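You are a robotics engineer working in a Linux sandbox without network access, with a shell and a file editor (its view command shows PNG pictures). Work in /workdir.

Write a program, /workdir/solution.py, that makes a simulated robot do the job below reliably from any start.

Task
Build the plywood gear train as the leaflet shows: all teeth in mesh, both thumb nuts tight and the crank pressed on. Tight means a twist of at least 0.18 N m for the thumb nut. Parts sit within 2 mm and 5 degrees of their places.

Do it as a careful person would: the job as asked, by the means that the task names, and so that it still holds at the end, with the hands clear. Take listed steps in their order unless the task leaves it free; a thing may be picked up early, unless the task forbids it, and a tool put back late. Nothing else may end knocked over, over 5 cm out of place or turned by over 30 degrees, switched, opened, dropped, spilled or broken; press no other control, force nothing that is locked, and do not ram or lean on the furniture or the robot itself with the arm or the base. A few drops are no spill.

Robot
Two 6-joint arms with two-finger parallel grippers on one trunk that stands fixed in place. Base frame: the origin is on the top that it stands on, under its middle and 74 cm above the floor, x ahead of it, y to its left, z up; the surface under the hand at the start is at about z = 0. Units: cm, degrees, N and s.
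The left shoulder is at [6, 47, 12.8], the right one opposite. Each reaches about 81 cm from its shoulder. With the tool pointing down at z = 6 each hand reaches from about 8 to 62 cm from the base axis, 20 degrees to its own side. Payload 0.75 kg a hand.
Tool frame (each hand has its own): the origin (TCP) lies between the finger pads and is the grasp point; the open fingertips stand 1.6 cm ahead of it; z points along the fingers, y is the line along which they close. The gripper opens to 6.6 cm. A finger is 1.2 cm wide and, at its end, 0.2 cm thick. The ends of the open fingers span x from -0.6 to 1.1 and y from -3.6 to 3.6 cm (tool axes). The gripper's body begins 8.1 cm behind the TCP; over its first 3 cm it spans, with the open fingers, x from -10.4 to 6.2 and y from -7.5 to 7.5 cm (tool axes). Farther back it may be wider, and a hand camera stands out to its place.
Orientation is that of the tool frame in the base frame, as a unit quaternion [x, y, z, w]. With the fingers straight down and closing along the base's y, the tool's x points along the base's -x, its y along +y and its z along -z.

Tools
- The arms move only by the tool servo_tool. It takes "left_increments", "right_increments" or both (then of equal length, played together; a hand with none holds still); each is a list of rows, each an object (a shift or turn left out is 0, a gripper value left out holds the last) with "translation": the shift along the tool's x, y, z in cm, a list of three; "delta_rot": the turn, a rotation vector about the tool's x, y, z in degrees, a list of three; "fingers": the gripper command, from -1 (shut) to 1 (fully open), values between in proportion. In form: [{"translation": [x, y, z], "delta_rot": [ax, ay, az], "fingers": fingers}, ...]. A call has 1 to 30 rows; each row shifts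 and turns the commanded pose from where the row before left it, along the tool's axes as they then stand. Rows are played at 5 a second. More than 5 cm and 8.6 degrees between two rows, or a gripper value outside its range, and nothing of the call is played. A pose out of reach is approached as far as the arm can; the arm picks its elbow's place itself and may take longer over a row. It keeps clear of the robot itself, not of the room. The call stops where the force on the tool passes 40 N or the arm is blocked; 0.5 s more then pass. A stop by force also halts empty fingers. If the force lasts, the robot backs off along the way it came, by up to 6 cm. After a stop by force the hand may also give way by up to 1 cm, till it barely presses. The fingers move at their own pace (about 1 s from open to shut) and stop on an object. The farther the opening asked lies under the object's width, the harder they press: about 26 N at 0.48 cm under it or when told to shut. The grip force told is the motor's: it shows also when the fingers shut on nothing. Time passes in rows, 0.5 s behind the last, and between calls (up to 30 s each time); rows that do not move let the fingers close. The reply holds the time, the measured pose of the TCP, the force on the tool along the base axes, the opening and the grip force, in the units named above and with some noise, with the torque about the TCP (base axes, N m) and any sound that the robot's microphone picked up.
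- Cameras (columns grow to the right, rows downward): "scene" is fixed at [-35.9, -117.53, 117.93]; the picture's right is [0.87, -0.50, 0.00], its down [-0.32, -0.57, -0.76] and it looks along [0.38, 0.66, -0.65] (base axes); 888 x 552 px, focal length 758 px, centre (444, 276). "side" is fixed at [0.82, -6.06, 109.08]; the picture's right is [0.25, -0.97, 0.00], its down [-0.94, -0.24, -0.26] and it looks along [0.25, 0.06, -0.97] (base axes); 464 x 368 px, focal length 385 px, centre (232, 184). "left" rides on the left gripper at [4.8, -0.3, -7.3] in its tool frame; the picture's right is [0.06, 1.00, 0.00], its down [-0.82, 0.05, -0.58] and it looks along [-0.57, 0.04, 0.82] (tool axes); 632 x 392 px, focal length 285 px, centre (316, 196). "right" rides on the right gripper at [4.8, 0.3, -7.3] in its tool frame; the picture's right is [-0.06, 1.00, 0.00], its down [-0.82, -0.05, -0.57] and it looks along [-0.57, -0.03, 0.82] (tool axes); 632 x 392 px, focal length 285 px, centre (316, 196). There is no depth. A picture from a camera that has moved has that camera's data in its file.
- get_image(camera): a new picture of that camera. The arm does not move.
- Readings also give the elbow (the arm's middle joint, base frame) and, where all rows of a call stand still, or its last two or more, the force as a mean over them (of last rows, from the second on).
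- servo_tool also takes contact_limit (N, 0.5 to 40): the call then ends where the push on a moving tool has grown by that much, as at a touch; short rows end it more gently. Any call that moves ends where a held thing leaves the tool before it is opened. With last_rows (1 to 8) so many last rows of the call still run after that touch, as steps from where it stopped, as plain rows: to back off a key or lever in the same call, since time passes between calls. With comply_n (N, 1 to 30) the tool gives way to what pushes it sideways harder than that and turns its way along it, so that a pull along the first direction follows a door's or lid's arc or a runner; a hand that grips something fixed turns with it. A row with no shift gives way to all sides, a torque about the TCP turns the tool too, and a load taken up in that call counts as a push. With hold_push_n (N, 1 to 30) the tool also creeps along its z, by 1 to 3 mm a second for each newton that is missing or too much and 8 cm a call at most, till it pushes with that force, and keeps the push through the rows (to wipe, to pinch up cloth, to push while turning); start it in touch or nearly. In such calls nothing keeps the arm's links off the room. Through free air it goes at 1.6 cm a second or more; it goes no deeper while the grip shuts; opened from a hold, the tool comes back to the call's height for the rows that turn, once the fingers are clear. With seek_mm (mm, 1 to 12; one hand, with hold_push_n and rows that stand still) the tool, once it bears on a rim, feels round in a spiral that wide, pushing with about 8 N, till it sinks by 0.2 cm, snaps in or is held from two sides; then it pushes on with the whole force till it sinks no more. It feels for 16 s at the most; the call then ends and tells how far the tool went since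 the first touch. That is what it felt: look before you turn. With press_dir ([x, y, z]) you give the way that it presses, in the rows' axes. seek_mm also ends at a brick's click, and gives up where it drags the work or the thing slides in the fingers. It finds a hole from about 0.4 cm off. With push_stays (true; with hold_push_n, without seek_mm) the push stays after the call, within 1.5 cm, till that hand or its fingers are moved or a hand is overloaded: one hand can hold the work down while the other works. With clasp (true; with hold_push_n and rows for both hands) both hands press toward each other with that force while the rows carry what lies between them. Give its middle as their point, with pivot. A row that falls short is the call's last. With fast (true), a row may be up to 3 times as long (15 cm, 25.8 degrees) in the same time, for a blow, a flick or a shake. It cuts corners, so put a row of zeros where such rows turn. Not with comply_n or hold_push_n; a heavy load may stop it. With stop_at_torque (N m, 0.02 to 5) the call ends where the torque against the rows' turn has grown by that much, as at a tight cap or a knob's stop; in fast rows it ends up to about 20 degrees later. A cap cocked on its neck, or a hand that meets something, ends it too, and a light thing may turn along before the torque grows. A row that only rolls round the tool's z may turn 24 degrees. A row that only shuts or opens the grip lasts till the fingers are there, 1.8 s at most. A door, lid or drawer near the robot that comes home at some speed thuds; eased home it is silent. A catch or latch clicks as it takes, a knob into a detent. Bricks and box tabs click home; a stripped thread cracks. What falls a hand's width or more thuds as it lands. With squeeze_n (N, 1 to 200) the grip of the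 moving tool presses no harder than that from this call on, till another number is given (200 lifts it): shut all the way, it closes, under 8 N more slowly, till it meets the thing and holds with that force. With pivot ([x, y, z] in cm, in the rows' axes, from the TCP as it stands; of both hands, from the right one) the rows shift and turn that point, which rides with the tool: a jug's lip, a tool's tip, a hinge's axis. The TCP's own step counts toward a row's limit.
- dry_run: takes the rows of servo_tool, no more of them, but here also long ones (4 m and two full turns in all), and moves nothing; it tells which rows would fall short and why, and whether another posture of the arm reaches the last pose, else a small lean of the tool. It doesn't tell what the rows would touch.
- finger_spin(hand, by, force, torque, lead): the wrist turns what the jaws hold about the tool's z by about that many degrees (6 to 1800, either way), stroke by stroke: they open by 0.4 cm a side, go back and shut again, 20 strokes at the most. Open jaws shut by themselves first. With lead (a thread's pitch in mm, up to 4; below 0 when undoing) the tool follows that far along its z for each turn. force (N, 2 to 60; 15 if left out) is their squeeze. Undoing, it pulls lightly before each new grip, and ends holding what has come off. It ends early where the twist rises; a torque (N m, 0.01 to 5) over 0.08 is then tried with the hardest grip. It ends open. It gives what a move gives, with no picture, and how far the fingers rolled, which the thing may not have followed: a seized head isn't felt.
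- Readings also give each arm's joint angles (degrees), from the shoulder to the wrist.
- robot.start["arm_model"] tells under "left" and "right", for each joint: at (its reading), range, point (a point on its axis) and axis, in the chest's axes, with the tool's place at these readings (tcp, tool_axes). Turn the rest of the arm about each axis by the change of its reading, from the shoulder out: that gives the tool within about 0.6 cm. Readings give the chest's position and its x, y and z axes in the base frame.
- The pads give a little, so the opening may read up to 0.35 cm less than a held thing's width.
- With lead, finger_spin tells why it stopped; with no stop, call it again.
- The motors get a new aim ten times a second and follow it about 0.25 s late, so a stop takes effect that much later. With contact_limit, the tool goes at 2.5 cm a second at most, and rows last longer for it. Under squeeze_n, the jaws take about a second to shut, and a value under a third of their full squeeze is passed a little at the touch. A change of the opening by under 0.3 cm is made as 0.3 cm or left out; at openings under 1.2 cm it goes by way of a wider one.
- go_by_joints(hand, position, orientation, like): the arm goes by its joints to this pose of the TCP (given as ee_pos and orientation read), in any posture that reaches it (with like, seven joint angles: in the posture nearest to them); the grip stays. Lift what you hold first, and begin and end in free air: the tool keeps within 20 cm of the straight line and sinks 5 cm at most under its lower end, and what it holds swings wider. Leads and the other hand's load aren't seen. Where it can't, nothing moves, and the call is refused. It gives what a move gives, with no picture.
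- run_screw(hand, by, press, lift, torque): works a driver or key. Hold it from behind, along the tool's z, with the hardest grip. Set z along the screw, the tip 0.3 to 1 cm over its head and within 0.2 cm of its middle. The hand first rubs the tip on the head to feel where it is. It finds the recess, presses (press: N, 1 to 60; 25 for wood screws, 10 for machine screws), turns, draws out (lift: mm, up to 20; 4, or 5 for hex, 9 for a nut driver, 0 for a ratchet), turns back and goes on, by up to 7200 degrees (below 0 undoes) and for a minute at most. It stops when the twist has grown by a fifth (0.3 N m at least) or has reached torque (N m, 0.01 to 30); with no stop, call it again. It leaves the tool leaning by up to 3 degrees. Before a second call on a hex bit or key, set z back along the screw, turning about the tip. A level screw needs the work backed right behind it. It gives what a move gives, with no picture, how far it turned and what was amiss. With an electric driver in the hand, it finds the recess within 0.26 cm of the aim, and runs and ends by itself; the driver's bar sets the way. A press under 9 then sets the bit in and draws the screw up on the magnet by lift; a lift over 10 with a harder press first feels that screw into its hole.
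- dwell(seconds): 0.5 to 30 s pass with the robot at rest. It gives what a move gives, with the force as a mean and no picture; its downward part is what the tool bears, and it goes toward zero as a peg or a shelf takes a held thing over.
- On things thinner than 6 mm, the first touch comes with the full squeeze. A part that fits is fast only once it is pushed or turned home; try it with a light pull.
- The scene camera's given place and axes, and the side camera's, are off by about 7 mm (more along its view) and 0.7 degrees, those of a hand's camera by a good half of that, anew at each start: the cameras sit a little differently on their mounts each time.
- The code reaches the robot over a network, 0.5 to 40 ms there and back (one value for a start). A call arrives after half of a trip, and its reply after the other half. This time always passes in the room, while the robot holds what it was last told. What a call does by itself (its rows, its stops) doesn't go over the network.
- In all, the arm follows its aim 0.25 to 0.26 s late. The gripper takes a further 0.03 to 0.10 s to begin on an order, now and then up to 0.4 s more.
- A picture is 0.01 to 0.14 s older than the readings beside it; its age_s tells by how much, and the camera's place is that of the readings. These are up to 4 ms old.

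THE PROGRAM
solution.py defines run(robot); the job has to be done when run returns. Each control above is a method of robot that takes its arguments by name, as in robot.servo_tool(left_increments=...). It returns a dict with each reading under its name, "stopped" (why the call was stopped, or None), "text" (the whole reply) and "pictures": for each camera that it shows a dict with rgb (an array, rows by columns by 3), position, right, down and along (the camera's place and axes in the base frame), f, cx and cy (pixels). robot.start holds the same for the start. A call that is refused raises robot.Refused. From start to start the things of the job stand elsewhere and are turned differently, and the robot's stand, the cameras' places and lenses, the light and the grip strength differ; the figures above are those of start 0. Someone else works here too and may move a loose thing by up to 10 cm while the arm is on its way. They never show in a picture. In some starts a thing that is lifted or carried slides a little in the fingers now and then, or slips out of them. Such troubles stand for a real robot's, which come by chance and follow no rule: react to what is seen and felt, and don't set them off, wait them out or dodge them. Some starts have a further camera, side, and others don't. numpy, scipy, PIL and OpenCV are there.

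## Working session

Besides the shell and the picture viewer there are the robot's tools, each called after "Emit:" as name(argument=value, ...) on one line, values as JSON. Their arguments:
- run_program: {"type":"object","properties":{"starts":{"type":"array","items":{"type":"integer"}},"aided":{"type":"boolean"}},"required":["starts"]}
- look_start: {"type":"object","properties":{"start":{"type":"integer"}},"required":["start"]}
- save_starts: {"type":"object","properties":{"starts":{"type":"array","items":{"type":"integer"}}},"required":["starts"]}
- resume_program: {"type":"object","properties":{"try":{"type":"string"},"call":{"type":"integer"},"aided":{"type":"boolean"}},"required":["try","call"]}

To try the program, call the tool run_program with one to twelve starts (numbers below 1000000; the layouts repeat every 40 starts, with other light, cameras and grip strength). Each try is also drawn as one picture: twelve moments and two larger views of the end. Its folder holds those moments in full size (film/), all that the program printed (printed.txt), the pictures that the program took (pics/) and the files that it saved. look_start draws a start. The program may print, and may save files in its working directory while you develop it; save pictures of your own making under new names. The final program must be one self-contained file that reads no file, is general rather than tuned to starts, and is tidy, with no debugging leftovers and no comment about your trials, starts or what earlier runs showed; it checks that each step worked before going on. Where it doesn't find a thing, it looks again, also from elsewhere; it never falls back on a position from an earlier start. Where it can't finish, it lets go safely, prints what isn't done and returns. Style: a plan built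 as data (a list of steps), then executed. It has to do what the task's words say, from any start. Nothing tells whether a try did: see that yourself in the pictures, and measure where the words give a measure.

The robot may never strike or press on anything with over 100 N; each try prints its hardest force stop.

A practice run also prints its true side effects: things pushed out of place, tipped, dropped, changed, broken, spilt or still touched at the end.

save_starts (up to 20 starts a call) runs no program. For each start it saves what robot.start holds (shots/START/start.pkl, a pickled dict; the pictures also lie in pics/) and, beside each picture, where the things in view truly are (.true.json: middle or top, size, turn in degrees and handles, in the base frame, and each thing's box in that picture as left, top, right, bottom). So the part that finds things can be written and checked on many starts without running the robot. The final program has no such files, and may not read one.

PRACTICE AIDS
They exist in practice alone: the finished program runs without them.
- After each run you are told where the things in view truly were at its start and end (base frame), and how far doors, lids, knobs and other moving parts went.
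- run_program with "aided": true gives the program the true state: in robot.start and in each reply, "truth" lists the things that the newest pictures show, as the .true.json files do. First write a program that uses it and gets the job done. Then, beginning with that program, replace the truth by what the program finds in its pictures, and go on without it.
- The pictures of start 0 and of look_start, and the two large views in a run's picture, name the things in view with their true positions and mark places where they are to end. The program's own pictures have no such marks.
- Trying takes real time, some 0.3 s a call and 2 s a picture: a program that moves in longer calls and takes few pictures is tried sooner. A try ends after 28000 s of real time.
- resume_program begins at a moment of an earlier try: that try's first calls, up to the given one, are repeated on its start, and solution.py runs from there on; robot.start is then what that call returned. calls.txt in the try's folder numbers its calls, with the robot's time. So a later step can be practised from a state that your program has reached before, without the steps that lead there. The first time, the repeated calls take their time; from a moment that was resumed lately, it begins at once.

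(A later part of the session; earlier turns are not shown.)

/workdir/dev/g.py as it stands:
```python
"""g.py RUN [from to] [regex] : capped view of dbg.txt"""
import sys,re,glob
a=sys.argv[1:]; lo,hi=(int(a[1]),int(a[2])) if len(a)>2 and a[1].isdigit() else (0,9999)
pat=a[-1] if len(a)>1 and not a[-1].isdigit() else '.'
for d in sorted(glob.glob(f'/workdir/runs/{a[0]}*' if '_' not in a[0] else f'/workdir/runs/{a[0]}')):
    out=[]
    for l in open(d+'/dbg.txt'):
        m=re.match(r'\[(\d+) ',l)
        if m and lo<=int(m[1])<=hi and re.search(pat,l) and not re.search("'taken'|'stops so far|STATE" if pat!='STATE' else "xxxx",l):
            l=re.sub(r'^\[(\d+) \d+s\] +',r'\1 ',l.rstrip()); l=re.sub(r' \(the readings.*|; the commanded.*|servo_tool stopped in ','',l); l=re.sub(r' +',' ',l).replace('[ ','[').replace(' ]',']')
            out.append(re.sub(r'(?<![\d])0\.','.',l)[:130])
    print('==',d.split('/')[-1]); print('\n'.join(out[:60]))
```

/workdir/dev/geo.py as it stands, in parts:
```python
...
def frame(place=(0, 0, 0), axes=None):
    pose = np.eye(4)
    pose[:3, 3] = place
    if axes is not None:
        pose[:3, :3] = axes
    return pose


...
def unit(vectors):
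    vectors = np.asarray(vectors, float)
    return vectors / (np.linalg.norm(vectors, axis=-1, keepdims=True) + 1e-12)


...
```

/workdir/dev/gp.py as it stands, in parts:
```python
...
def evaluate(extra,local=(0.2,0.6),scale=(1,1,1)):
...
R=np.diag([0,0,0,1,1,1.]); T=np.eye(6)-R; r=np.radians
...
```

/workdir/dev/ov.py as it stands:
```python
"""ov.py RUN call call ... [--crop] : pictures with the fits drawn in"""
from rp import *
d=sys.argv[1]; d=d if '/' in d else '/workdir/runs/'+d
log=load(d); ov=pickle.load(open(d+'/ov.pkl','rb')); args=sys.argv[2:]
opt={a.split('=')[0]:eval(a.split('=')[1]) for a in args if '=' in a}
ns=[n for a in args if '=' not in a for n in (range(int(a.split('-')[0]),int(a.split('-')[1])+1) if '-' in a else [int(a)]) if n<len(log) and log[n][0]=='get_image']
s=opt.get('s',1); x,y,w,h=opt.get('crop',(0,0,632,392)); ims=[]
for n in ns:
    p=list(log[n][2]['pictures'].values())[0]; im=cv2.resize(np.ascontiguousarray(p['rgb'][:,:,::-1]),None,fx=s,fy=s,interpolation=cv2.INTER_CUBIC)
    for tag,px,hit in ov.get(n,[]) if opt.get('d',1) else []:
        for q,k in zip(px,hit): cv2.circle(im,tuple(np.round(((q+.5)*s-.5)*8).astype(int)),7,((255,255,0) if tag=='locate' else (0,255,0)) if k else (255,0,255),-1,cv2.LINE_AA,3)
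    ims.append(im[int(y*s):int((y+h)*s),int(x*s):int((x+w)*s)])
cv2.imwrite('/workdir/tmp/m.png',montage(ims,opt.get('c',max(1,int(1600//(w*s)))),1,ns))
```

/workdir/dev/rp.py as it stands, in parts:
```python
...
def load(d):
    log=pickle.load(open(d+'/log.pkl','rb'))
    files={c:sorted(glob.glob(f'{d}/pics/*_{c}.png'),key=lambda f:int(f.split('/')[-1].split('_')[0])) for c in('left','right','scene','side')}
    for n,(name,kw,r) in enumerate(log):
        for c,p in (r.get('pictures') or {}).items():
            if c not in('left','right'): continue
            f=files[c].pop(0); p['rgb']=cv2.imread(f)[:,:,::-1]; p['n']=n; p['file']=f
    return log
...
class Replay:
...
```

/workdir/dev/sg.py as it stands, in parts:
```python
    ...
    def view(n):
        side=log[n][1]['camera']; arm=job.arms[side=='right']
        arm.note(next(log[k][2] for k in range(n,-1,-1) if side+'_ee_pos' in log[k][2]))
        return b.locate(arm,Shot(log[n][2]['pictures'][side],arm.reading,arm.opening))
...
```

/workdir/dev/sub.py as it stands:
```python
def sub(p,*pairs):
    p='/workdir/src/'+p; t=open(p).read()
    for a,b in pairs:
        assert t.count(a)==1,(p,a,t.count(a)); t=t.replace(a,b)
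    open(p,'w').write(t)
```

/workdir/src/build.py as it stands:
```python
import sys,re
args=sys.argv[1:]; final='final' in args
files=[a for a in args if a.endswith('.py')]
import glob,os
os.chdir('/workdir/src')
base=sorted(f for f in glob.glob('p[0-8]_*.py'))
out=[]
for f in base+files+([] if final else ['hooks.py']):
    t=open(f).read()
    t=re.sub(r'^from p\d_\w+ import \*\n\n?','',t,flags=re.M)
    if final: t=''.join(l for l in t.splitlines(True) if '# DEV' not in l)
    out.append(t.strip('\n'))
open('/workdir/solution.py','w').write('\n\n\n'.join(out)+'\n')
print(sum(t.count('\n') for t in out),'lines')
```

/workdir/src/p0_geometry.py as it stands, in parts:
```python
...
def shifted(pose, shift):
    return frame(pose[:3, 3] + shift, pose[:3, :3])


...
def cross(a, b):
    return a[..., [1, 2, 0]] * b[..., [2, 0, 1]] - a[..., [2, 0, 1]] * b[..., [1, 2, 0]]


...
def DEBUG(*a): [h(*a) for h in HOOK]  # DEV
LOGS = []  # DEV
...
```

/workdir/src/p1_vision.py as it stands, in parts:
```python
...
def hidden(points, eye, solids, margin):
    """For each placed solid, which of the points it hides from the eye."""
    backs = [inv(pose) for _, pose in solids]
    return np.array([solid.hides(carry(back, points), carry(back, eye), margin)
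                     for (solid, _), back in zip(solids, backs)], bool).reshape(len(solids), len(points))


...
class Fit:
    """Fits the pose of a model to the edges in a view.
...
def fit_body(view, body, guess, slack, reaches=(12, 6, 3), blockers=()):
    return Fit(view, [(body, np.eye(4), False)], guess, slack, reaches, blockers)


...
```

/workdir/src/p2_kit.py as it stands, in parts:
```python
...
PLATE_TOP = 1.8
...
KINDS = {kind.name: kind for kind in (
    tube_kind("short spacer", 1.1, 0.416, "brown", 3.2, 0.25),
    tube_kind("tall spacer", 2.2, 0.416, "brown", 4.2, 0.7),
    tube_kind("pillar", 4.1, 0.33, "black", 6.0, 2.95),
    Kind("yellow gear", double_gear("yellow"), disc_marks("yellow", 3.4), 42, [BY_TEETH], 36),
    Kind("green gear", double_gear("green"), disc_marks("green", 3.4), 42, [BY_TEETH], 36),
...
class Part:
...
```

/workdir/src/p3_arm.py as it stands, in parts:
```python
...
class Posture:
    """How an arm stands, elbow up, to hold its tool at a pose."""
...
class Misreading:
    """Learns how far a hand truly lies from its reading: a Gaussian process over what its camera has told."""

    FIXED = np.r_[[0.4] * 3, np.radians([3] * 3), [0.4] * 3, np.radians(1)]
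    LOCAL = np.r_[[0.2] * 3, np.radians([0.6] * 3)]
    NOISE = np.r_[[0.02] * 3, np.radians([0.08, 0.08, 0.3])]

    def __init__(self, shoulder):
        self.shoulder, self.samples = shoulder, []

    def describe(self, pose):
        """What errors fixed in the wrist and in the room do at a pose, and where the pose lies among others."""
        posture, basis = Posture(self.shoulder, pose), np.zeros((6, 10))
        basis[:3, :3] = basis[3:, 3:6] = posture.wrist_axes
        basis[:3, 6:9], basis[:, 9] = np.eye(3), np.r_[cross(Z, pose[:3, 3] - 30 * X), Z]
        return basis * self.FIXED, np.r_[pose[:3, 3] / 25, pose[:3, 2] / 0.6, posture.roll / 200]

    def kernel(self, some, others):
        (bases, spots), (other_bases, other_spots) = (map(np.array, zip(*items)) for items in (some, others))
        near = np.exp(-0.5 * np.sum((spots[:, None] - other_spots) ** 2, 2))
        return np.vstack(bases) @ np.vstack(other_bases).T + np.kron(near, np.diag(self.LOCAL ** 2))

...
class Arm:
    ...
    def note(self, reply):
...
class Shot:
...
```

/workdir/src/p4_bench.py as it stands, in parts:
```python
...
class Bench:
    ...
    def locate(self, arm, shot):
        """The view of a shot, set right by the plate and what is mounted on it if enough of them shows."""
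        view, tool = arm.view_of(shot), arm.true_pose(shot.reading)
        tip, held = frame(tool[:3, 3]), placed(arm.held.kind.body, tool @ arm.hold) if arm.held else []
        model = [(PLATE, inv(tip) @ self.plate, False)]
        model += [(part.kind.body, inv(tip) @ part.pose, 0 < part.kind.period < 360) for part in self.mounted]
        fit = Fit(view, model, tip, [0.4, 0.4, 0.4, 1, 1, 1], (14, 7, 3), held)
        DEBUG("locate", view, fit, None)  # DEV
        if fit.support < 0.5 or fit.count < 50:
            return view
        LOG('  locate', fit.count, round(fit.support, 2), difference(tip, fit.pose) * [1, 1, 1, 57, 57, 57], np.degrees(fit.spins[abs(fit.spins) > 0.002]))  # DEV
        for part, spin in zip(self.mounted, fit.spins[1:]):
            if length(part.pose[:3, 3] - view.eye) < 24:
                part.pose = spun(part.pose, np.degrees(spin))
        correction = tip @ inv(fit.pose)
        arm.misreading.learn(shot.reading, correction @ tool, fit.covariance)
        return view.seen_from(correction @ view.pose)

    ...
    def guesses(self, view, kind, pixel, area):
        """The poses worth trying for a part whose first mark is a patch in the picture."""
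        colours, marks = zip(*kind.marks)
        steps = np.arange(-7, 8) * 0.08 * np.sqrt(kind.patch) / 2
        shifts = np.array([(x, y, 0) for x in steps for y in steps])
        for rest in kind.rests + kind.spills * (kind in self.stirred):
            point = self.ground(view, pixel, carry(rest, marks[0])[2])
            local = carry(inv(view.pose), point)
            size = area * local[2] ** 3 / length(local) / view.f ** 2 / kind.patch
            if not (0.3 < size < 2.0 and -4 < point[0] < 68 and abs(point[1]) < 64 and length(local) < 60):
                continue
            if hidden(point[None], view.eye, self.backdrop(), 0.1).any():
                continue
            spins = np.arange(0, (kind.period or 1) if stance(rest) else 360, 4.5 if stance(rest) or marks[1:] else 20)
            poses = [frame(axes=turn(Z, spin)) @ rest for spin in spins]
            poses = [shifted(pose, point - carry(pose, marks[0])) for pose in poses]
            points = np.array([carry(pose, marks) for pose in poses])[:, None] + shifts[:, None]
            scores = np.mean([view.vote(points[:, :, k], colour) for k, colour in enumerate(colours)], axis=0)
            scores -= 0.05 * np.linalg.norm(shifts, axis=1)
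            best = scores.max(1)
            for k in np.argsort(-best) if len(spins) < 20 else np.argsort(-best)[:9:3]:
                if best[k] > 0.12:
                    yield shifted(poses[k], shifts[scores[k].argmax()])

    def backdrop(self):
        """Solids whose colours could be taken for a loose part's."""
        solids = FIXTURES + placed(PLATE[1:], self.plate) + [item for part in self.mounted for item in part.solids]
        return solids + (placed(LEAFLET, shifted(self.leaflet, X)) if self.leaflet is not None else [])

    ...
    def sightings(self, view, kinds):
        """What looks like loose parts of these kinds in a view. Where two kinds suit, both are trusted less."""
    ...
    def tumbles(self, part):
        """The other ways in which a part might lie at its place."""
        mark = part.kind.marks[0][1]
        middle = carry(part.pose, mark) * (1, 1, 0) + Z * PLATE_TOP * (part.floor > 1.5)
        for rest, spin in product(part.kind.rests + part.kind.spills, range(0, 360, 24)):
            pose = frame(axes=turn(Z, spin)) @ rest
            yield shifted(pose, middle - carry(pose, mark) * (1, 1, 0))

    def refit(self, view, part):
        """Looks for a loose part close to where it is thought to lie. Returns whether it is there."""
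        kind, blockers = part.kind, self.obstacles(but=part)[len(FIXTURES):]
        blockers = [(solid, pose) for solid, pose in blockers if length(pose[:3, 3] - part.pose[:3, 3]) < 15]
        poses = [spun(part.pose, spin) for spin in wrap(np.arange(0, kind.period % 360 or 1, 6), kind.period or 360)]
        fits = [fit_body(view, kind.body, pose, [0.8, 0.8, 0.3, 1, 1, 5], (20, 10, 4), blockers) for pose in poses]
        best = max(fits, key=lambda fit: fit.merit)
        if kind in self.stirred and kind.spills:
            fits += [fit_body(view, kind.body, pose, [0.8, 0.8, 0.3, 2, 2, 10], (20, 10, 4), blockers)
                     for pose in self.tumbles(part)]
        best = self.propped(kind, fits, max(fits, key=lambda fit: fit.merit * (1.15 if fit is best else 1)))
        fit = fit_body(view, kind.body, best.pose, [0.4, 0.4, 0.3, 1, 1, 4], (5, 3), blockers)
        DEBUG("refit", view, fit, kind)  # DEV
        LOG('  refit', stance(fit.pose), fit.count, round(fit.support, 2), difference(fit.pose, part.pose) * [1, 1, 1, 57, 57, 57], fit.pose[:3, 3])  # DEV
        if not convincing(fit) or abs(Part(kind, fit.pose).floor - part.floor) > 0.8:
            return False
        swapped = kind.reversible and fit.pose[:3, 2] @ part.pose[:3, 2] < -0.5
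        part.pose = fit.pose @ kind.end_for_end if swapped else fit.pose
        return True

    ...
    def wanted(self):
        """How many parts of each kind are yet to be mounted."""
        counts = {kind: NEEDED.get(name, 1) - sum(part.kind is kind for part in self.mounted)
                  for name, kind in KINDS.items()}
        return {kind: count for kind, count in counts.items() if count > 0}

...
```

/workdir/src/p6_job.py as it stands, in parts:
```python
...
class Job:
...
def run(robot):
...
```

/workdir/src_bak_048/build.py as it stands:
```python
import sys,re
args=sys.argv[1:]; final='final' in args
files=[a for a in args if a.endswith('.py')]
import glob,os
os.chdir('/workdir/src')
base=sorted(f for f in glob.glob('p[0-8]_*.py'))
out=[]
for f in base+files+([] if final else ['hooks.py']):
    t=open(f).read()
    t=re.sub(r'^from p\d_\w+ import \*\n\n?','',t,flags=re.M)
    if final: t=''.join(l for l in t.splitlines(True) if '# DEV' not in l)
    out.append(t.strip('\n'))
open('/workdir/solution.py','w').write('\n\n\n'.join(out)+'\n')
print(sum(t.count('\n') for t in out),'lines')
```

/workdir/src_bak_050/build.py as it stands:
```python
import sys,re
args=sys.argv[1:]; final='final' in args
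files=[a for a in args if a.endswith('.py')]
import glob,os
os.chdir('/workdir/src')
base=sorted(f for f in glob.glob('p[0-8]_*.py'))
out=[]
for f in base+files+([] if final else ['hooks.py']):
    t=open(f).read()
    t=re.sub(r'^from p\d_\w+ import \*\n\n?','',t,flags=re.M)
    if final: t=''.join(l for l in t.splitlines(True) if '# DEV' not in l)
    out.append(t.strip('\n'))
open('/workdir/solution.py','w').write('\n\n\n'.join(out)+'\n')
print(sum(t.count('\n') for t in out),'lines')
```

```bash
cd /workdir/dev; cat > gp2.py <<'E'
from gp import *
def ex(j3=0,r3=0,j0=0,j4=0,j1=0,j2=0):
    return lambda P:np.hstack([P.jacobian[:,[0,1,2,3,4]]*r([j0,j1,j2,j3,j4]),R@P.jacobian[:,3:4]*r(r3)])
for kw in (dict(j3=3),dict(j3=1.5,r3=2),dict(j3=1,r3=3),dict(j3=2,r3=2,j0=.7),dict(j3=2,r3=2,j0=.7,j4=1),dict(j3=2,j0=.7),dict(j3=2,r3=2,j0=.7,j4=1,j1=.3,j2=.3)):
    print(kw,'\n   ',evaluate(ex(**kw)))
for local in ((.15,.4),(.2,.3),(.12,.25)):
    print(local,'\n   ',evaluate(ex(j3=2,r3=2,j0=.7),local))
E
python gp2.py
```

```text
{'j3': 3} 
    nll -28.661  cm rms 0.101 p99 0.32 max 0.74 | deg rms 0.307 p99 1.01 max 2.16 | first: 0.149 0.364
{'j3': 1.5, 'r3': 2} 
    nll -28.648  cm rms 0.102 p99 0.33 max 0.74 | deg rms 0.304 p99 1.00 max 2.17 | first: 0.155 0.335
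{'j3': 1, 'r3': 3} 
    nll -28.633  cm rms 0.103 p99 0.34 max 0.76 | deg rms 0.302 p99 0.98 max 2.18 | first: 0.158 0.309
{'j3': 2, 'r3': 2, 'j0': 0.7} 
    nll -28.670  cm rms 0.098 p99 0.32 max 0.73 | deg rms 0.299 p99 0.99 max 2.17 | first: 0.129 0.288
{'j3': 2, 'r3': 2, 'j0': 0.7, 'j4': 1} 
    nll -28.673  cm rms 0.097 p99 0.31 max 0.73 | deg rms 0.299 p99 0.99 max 2.17 | first: 0.129 0.288
{'j3': 2, 'j0': 0.7} 
    nll -28.688  cm rms 0.097 p99 0.31 max 0.73 | deg rms 0.305 p99 1.01 max 2.15 | first: 0.128 0.346
{'j3': 2, 'r3': 2, 'j0': 0.7, 'j4': 1, 'j1': 0.3, 'j2': 0.3} 
    nll -28.661  cm rms 0.097 p99 0.31 max 0.73 | deg rms 0.299 p99 0.99 max 2.17 | first: 0.129 0.289
(0.15, 0.4) 
    nll -28.967  cm rms 0.097 p99 0.32 max 0.72 | deg rms 0.297 p99 0.99 max 2.12 | first: 0.125 0.274
(0.2, 0.3) 
    nll -28.911  cm rms 0.098 p99 0.31 max 0.72 | deg rms 0.298 p99 1.02 max 2.10 | first: 0.124 0.277
(0.12, 0.25) 
    nll -29.120  cm rms 0.098 p99 0.33 max 0.72 | deg rms 0.299 p99 1.00 max 2.08 | first: 0.122 0.273
```

```bash
cd /workdir/dev; python - <<'E'
from sub import sub
sub('p3_arm.py',
("""np.radians([3] * 3), [0.4] * 3, np.radians(1)]
    LOCAL = np.r_[[0.2] * 3, np.radians([0.6] * 3)]""","""np.radians([3] * 3), [0.4] * 3, np.radians([1, 0.7, 2, 2])]
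    LOCAL = np.r_[[0.16] * 3, np.radians([0.45] * 3)]"""),
('''        """What errors fixed in the wrist and in the room do at a pose, and where the pose lies among others."""
        posture, basis = Posture(self.shoulder, pose), np.zeros((6, 10))''','''        """What errors fixed in the wrist, the room and the joints do at a pose, and where it lies among others."""
        posture, basis = Posture(self.shoulder, pose), np.zeros((6, 13))'''),
("""30 * X), Z]
        return basis""","""30 * X), Z]
        basis[:, 10:12], basis[3:, 12] = posture.jacobian[:, (0, 3)], posture.jacobian[3:, 3]
        return basis"""))
sub('p4_bench.py',
("""        DEBUG("locate", view, fit, None)  # DEV
""","""        if fit.support < 0.65:
            wider = [Fit(view, model, shifted(tip, 0.7 * way), [0.5, 0.5, 0.4, 1.5, 1.5, 2.5], (24, 12, 6, 3), held)
                     for way in (X, Y, -X, -Y)]
            fit = max([fit] + [other for other in wider if other.support > 0.78], key=lambda other: other.merit)
        DEBUG("locate", view, fit, None)  # DEV
"""))
E
cd ..; for s in 226 230 231 232 233 234; do python dev/g.py 050_start$s 'TROUBLE|transfer|search' | grep -B1 -A3 TROUBLE | cut -c1-100 | sed "s/^/$s: /"; done
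```

```text
226: 86 transfer blue gear 1 [30.6 32.7 -.2] left 0 2.2 .1 True
226: 88 TROUBLE the blue gear is no longer where it was
226: 95 transfer blue gear 1 [34.2 36.5 -.2] left 0 2.2 .3 True
226: 120 transfer green gear 1 [59.4 32.2 -.2] left 10 4.55 1.8 True
226: 144 transfer red gear 1 [26.4 -26. -.2] right 0 2.2 .5 True
230: 22 transfer short spacer 1 [24.9 21.7 -.2] left 20 2.0 4.8 True
230: 26 TROUBLE the short spacer is no longer where it was
230: 33 transfer short spacer 1 [19.8 25.9 -.1] left 20 2.0 4.4 True
230: 58 transfer tall spacer 1 [25.3 15.7 -.2] left 0 2.0 .3 False
230: 71 transfer tall spacer 1 [20.2 . .] right 0 2.0 .7 True
231: 22 transfer short spacer 1 [26.4 38.1 -.2] left 20 2.0 5.1 True
231: 113 TROUBLE the short spacer is not in the hand as it should be
231: 122 transfer short spacer 1 [21.2 3.3 -.2] right 0 2.0 2.1 True
231: 146 transfer tall spacer 1 [29. 13.3 -.2] left 0 2.0 .6 False
231: 149 TROUBLE the tall spacer is no longer where it was
231: 156 transfer tall spacer 1 [37.6 17.4 -.1] left 0 2.0 .2 False
231: 169 transfer tall spacer 1 [20.1 .1 .] right 0 2.0 .6 True
231: 191 transfer yellow gear 1 [33.3 25.9 .2] left 0 4.55 1.3 True
231: --
231: 255 transfer green gear 1 [8.1 25.8 -.3] left 20 4.55 3.9 True
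231: 257 TROUBLE the green gear is no longer where it was
231: 264 transfer green gear 1 [7.7 24.6 -.1] left 20 4.55 4.6 True
231: 285 transfer red gear 1 [16.9 -32.4 -.1] right 0 2.2 .4 True
231: 310 transfer pillar 1 [39. -27.4 .1] right 20 2.0 3.0 True
232: 388 transfer crank 0 [33.4 -29.3 1.] right 40 4.7 6.8 False
232: 392 TROUBLE the crank is no longer where it was
232: 399 transfer crank 0 [33.3 -29.2 .9] right -30 4.7 7.4 False
232: 412 transfer crank 1 [10.9 -9. .] right 0 2.4 3.8 True
233: 111 transfer tall spacer 1 [14.1 .2 .] right 0 2.0 .9 True
233: 114 TROUBLE the tall spacer is no longer where it was
233: 121 transfer tall spacer 1 [14.7 9.3 -.1] right 10 2.0 3.5 True
233: 142 transfer yellow gear 1 [19.8 -16.1 -.2] right 0 4.55 .4 True
233: 164 transfer blue gear 1 [19.8 7.9 -.2] right 10 2.2 1.6 True
233: 166 TROUBLE the blue gear is no longer where it was
233: 173 transfer blue gear 1 [19.2 8.4 -.2] right 10 2.2 2.8 True
233: 194 transfer green gear 1 [27. 27.3 -.2] left 0 4.55 .5 False
233: 207 transfer green gear 1 [14.2 5.9 .] right 0 4.55 1.3 True
233: 210 TROUBLE the green gear is no longer where it was
233: 217 transfer green gear 1 [13.9 5.6 -.2] right 0 4.55 1.0 True
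233: 243 transfer red gear 1 [34. -40.2 -.] right 0 2.2 .6 True
233: 266 transfer pillar 1 [16.8 -3.6 -.2] right 10 2.0 1.8 True
234: 46 transfer tall spacer 1 [17.5 33.7 -.1] left -12 2.0 4.5 True
234: 48 TROUBLE the tall spacer is no longer where it was
234: 55 transfer tall spacer 1 [10.4 32.6 -.1] left -12 2.0 6.8 True
234: 77 transfer yellow gear 1 [30.5 24.5 -.] left 0 4.55 1.2 True
234: 96 transfer blue gear 1 [10.6 27.3 -.2] left 0 2.2 .2 True
234: --
234: 273 transfer thumb nut 1 [14. 2.9 .] left 0 2.75 .6 True
234: 281 TROUBLE the left arm was stopped: stopped in row 3 (left hand): the held thing left the tool
234: 288 transfer thumb nut 1 [13.9 2.9 -.1] left 0 2.75 .2 True
234: 361 TROUBLE no way was found to bring the thumb nut
234: 368 transfer thumb nut 1 [2.3 -31.7 .] right -12 2.75 2.1 False
234: 381 transfer thumb nut 1 [31.9 -21. .] right 0 2.75 .3 True
234: 462 transfer crank 0 [48.2 -22.5 1.1] right -30 4.7 7.4 False
```

```bash
cd /workdir/dev; python g.py 050_start231 255 257 'refit|locate';python g.py 050_start232 388 392 'refit|locate'; python g.py 050_start233 164 166 'refit|locate'; python g.py 050_start233 207 210 'refit|locate'; python g.py 050_start234 361 368 'refit|locate|search'; python g.py 050_start234 22 22 'survey' ; grep survey ../runs/050_start234/dbg.txt | cut -c1-700; python - <<'E'
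import subprocess,cv2,numpy as np
ims=[]
for r,c in (('231',257),('232',392),('233',166),('233',210)):
    subprocess.run(f'python ov.py 050_start{r} {c}-{c} s=1 c=1',shell=True); ims.append(cv2.imread('/workdir/tmp/m.png'))
cv2.imwrite('/workdir/tmp/m.png',np.vstack([np.hstack(ims[:2]),np.hstack(ims[2:])]))
E
```

```text
== 050_start231
255 locate 493 .8 [.02 .02 .01 -.05 .09 .43] [-.22]
257 refit 1 58 .21 [-.31 -.59 -.27 -1.46 .18 -11.56] [7.76 25.17 -.6]
== 050_start232
388 locate 677 .79 [.03 -.03 .03 .12 .12 .01] [-.24 .72 -.29 -2.07]
390 refit 0 107 .72 [-.17 .1 .23 -.52 -.94 -.62] [33.2 -29.16 1.22]
392 refit 0 77 .53 [.09 -.06 .06 -.07 .25 -.4] [33.3 -29.22 1.28]
== 050_start233
164 locate 234 .86 [-.01 -.08 -.02 .1 .13 .26] []
166 refit 1 39 .26 [-.2 .09 -.2 -1.5 -.52 13.12] [19.57 8. -.38]
== 050_start233
210 refit 1 66 .28 [-.59 -.17 1.24 -1.61 15.2 -4.44] [13.65 5.76 1.24]
== 050_start234
361 locate 213 .93 [. -.02 .02 .15 -.04 -.08] [2.53]
368 locate 624 .74 [-.04 -.01 -. -.05 -.15 -.13] [.2 -.13 1.09]
== 050_start234
22 survey [30.1 -.72] [('bridge', [40.2, -12.0, 1.4], .42), ('thumb nut', [25.9, -19.9, .0], .67), ('crank', [48.2, -22.3, 1.1], .
[22 32s] survey [30.1  -0.72] [('bridge', [40.2, -12.0, 1.4], 0.42), ('thumb nut', [25.9, -19.9, 0.0], 0.67), ('crank', [48.2, -22.3, 1.1], 0.5), ('pillar', [17.2, -17.0, -0.3], 0.59), ('yellow gear', [30.5, 24.5, -0.1], 0.45), ('blue gear', [10.6, 27.3, -0.2], 0.48), ('short spacer', [12.9, 18.2, -0.1], 0.55), ('tall spacer', [17.5, 33.7, -0.1], 0.53), ('red gear', [19.4, -35.8, -0.2], 0.41), ('pillar', [47.7, -6.1, -0.3], 0.51), ('thumb nut', [2.3, -31.7, 0.0], 0.49), ('green gear', [43.7, 27.6, -0.1], 0.36)]
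```

View /workdir/tmp/m.png

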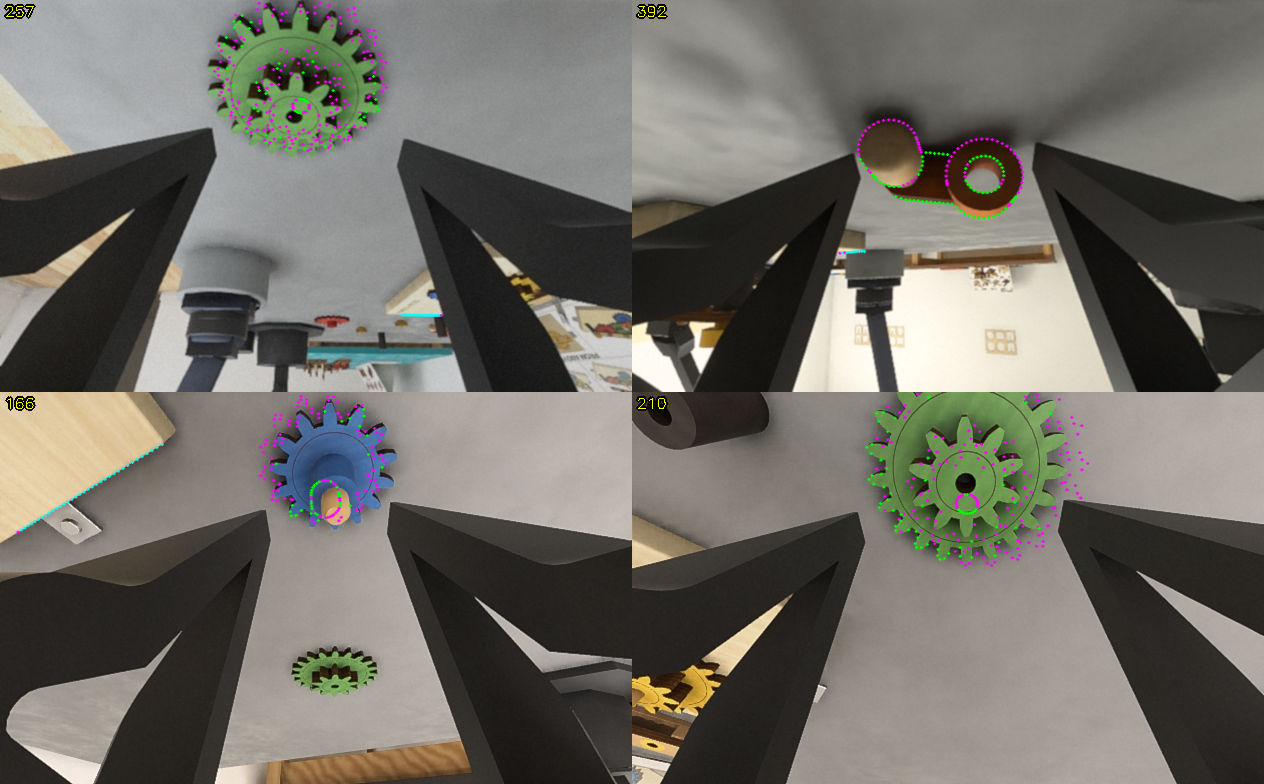

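```bash
cd /workdir/dev; python - <<'E'
from sub import sub
sub('p4_bench.py',
("""        best = max(fits, key=lambda fit: fit.merit)
        if kind in self.stirred and kind.spills:""","""        if not any(map(convincing, fits)):
            fits += [fit_body(view, kind.body, shifted(pose, 0.7 * way), [0.8, 0.8, 0.3, 1, 1, 5], (20, 10, 4), blockers)
                     for pose, way in product(poses, (X, Y, -X, -Y))]
        best = max(fits, key=lambda fit: fit.merit)
        if kind in self.stirred and kind.spills:"""))
E
python - <<'E'
import pickle,numpy as np,sys
sys.path.insert(0,'/workdir/src')
st=pickle.load(open('/workdir/runs/050_start234/states.pkl','rb'))
for c in st:
    if 285<c<385:
        s=pickle.loads(st[c]); print(c,s['label'],[(n,p[:3,3].round(1).tolist(),p[2,2].round(1),round(float(t),2)) for n,p,t in s['loose']+s['noted'] if 'nut' in n])
E
cat > rf.py <<'E'
"""rf.py RUN_startS call: replays up to a call, shows refits"""
from rp import *
import p6_job as J
J.LOGS[:]=[lambda *a:print(r.n,*a) if r.n>int(sys.argv[2])-4 and ('refit' in str(a[0]) or 'locate' in str(a[0]) or 'TROUB' in str(a[0])) else 0]
r=Replay('/workdir/runs/'+sys.argv[1]); r.log=r.log[:int(sys.argv[2])+1]
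try: J.run(r)
except End as e: print('end',e)
E
python rf.py 050_start231 33; python rf.py 050_start233 166;
```

```text
288 mount mount the thumb nut on the left stud [('thumb nut', [13.9, 2.9, -0.1], np.float64(1.0), 0.58), ('thumb nut', [27.3, 4.8, 3.1], np.float64(0.1), 0.34), ('thumb nut', [2.3, -31.7, 0.0], np.float64(1.0), 0.33)]
294 place mount the thumb nut on the left stud [('thumb nut', [27.3, 4.8, 3.1], np.float64(0.1), 0.34), ('thumb nut', [2.3, -31.7, 0.0], np.float64(1.0), 0.33)]
305 tighten tighten the thumb nut on the left stud [('thumb nut', [27.3, 4.8, 3.1], np.float64(0.1), 0.34), ('thumb nut', [2.3, -31.7, 0.0], np.float64(1.0), 0.33)]
361 mount mount the thumb nut on the right stud [('thumb nut', [27.3, 4.8, 3.1], np.float64(0.1), 0.34), ('thumb nut', [2.3, -31.7, 0.0], np.float64(1.0), 0.33)]
368 mount mount the thumb nut on the right stud [('thumb nut', [2.3, -31.7, 0.0], np.float64(1.0), 0.33), ('thumb nut', [32.7, 5.4, 3.1], np.float64(-0.0), 0.31)]
381 mount mount the thumb nut on the right stud [('thumb nut', [31.9, -21.0, 0.0], np.float64(1.0), 1.0), ('thumb nut', [32.7, 5.4, 3.1], np.float64(-0.0), 0.31)]
31   locate 178 0.99 [ 0.14  0.11 -0.01 -0.36  0.28  0.66] []
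33   locate 201 0.99 [ 0.05 -0.   -0.03  0.06  0.15  0.06] []
end 34
164   locate 235 0.86 [-0.03 -0.01  0.01  0.12 -0.04  0.03] []
166   refit 1 125 0.81 [-0.57  0.44  0.14  0.02  0.2  -0.02] [19.2   8.36 -0.05]
end 167
```

```bash
cd /workdir/dev; cat > fs.py <<'E'
"""fs.py RUN_startS statecall a b: sightings in pictures a..b with the bench of a saved state"""
from rp import *
from p6_job import *
d='/workdir/runs/'+sys.argv[1]; log=load(d); s=pickle.loads(pickle.load(open(d+'/states.pkl','rb'))[int(sys.argv[2])])
r=Replay(d); job=Job(r); b=job.bench; P=lambda p:Part(KINDS[p[0]],*p[1:])
b.plate,b.leaflet,b.rest,b.mounted=s['plate'],s['leaflet'],s['rest'],[P(p) for p in s['mounted']]; b.stirred=set(KINDS.values())
for a,dd in zip(job.arms,s['arms']):
    a.mount,a.white=dd['mount'],dd['white']
    for (basis,spot),e,n in dd['mis']['samples']:
        z=unit(spot[3:6]); x=unit(cross(Y+0.01*X,z)); pose=frame(spot[:3]*25,np.array([x,cross(z,x),z]).T)
        a.misreading.samples.append(((a.misreading.describe(pose)[0],spot),e,n))
    m=a.misreading; m.known,errs,noises=zip(*m.samples); m.weights=np.linalg.solve(m.kernel(m.known,m.known)+block_diag(*noises),np.concatenate(errs))
for n in range(int(sys.argv[3]),int(sys.argv[4])+1):
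    name,kw,rep=log[n]
    if name!='get_image': continue
    a=job.arms[kw['camera']=='right']; a.note(log[n-1][2]); v=b.locate(a,Shot(rep['pictures'][a.side],a.reading,a.opening))
    print(n,[(p.kind.name,p.pose[:3,3].round(1).tolist(),round(float(p.trust),2)) for p in b.sightings(v,b.wanted())])
E
python fs.py 050_start234 288 282 288; python fs.py 050_start234 368 362 368; python - <<'E'
from sub import sub
sub('p4_bench.py',
("""            if hidden(point[None], view.eye, self.backdrop(), 0.1).any():
""","""            if hidden(np.array([point, (*point[:2], PLATE_TOP + 0.3)]), view.eye, self.backdrop(), 0.1).any():
"""))
E
echo after; python fs.py 050_start234 288 282 288; python fs.py 050_start234 368 362 368
```

```text
288 [('thumb nut', [13.9, 2.9, -0.1], 0.58), ('crank', [47.9, -22.4, 1.1], 0.27)]
368 [('thumb nut', [32.7, 5.4, 3.1], 0.33), ('crank', [48.2, -22.5, 1.1], 0.34)]
after
288 [('thumb nut', [13.9, 2.9, -0.1], 0.58), ('crank', [47.9, -22.4, 1.1], 0.27)]
368 [('crank', [48.2, -22.5, 1.1], 0.34)]
```

```bash
cd /workdir; python src/build.py final; awk 'length>120{print FILENAME": "FNR": "length}' solution.py; python src/build.py; rm -rf src_bak_051; cp -r src src_bak_051; df -h /workdir | tail -1
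```

```text
1909 lines
solution.py: 1186: 121
2005 lines
/dev/vda        252G  4.1G   78G   5% /
```

```bash
cd /workdir/dev; python - <<'E'
from sub import sub
sub('p4_bench.py',
("""        fits = [fit_body(view, kind.body, pose, [0.8, 0.8, 0.3, 1, 1, 5], (20, 10, 4), blockers) for pose in poses]
        if not any(map(convincing, fits)):
            fits += [fit_body(view, kind.body, shifted(pose, 0.7 * way), [0.8, 0.8, 0.3, 1, 1, 5], (20, 10, 4), blockers)
                     for pose, way in product(poses, (X, Y, -X, -Y))]
        best = max(fits, key=lambda fit: fit.merit)
        if kind in self.stirred and kind.spills:
            fits += [fit_body(view, kind.body, pose, [0.8, 0.8, 0.3, 2, 2, 10], (20, 10, 4), blockers)
                     for pose in self.tumbles(part)]
""","""        slack, reaches = [0.8, 0.8, 0.3, 1, 1, 5], (20, 10, 4)
        fits = [fit_body(view, kind.body, pose, slack, reaches, blockers) for pose in poses]
        if not any(map(convincing, fits)):
            fits += [fit_body(view, kind.body, shifted(pose, 0.7 * way), slack, reaches, blockers)
                     for pose, way in product(poses, (X, Y, -X, -Y))]
        best = max(fits, key=lambda fit: fit.merit)
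        if kind in self.stirred and kind.spills:
            fits += [fit_body(view, kind.body, pose, [0.8, 0.8, 0.3, 2, 2, 10], reaches, blockers)
                     for pose in self.tumbles(part)]
"""))
E
cd ..; python src/build.py final; awk 'length>120{print FILENAME": "FNR": "length}' solution.py; python src/build.py; rm -rf src_bak_051; cp -r src src_bak_051; cd dev; python rf.py 050_start233 166
```

```text
1910 lines
2006 lines
164   locate 235 0.86 [-0.03 -0.01  0.01  0.12 -0.04  0.03] []
166   refit 1 125 0.81 [-0.57  0.44  0.14  0.02  0.2  -0.02] [19.2   8.36 -0.05]
end 167
```

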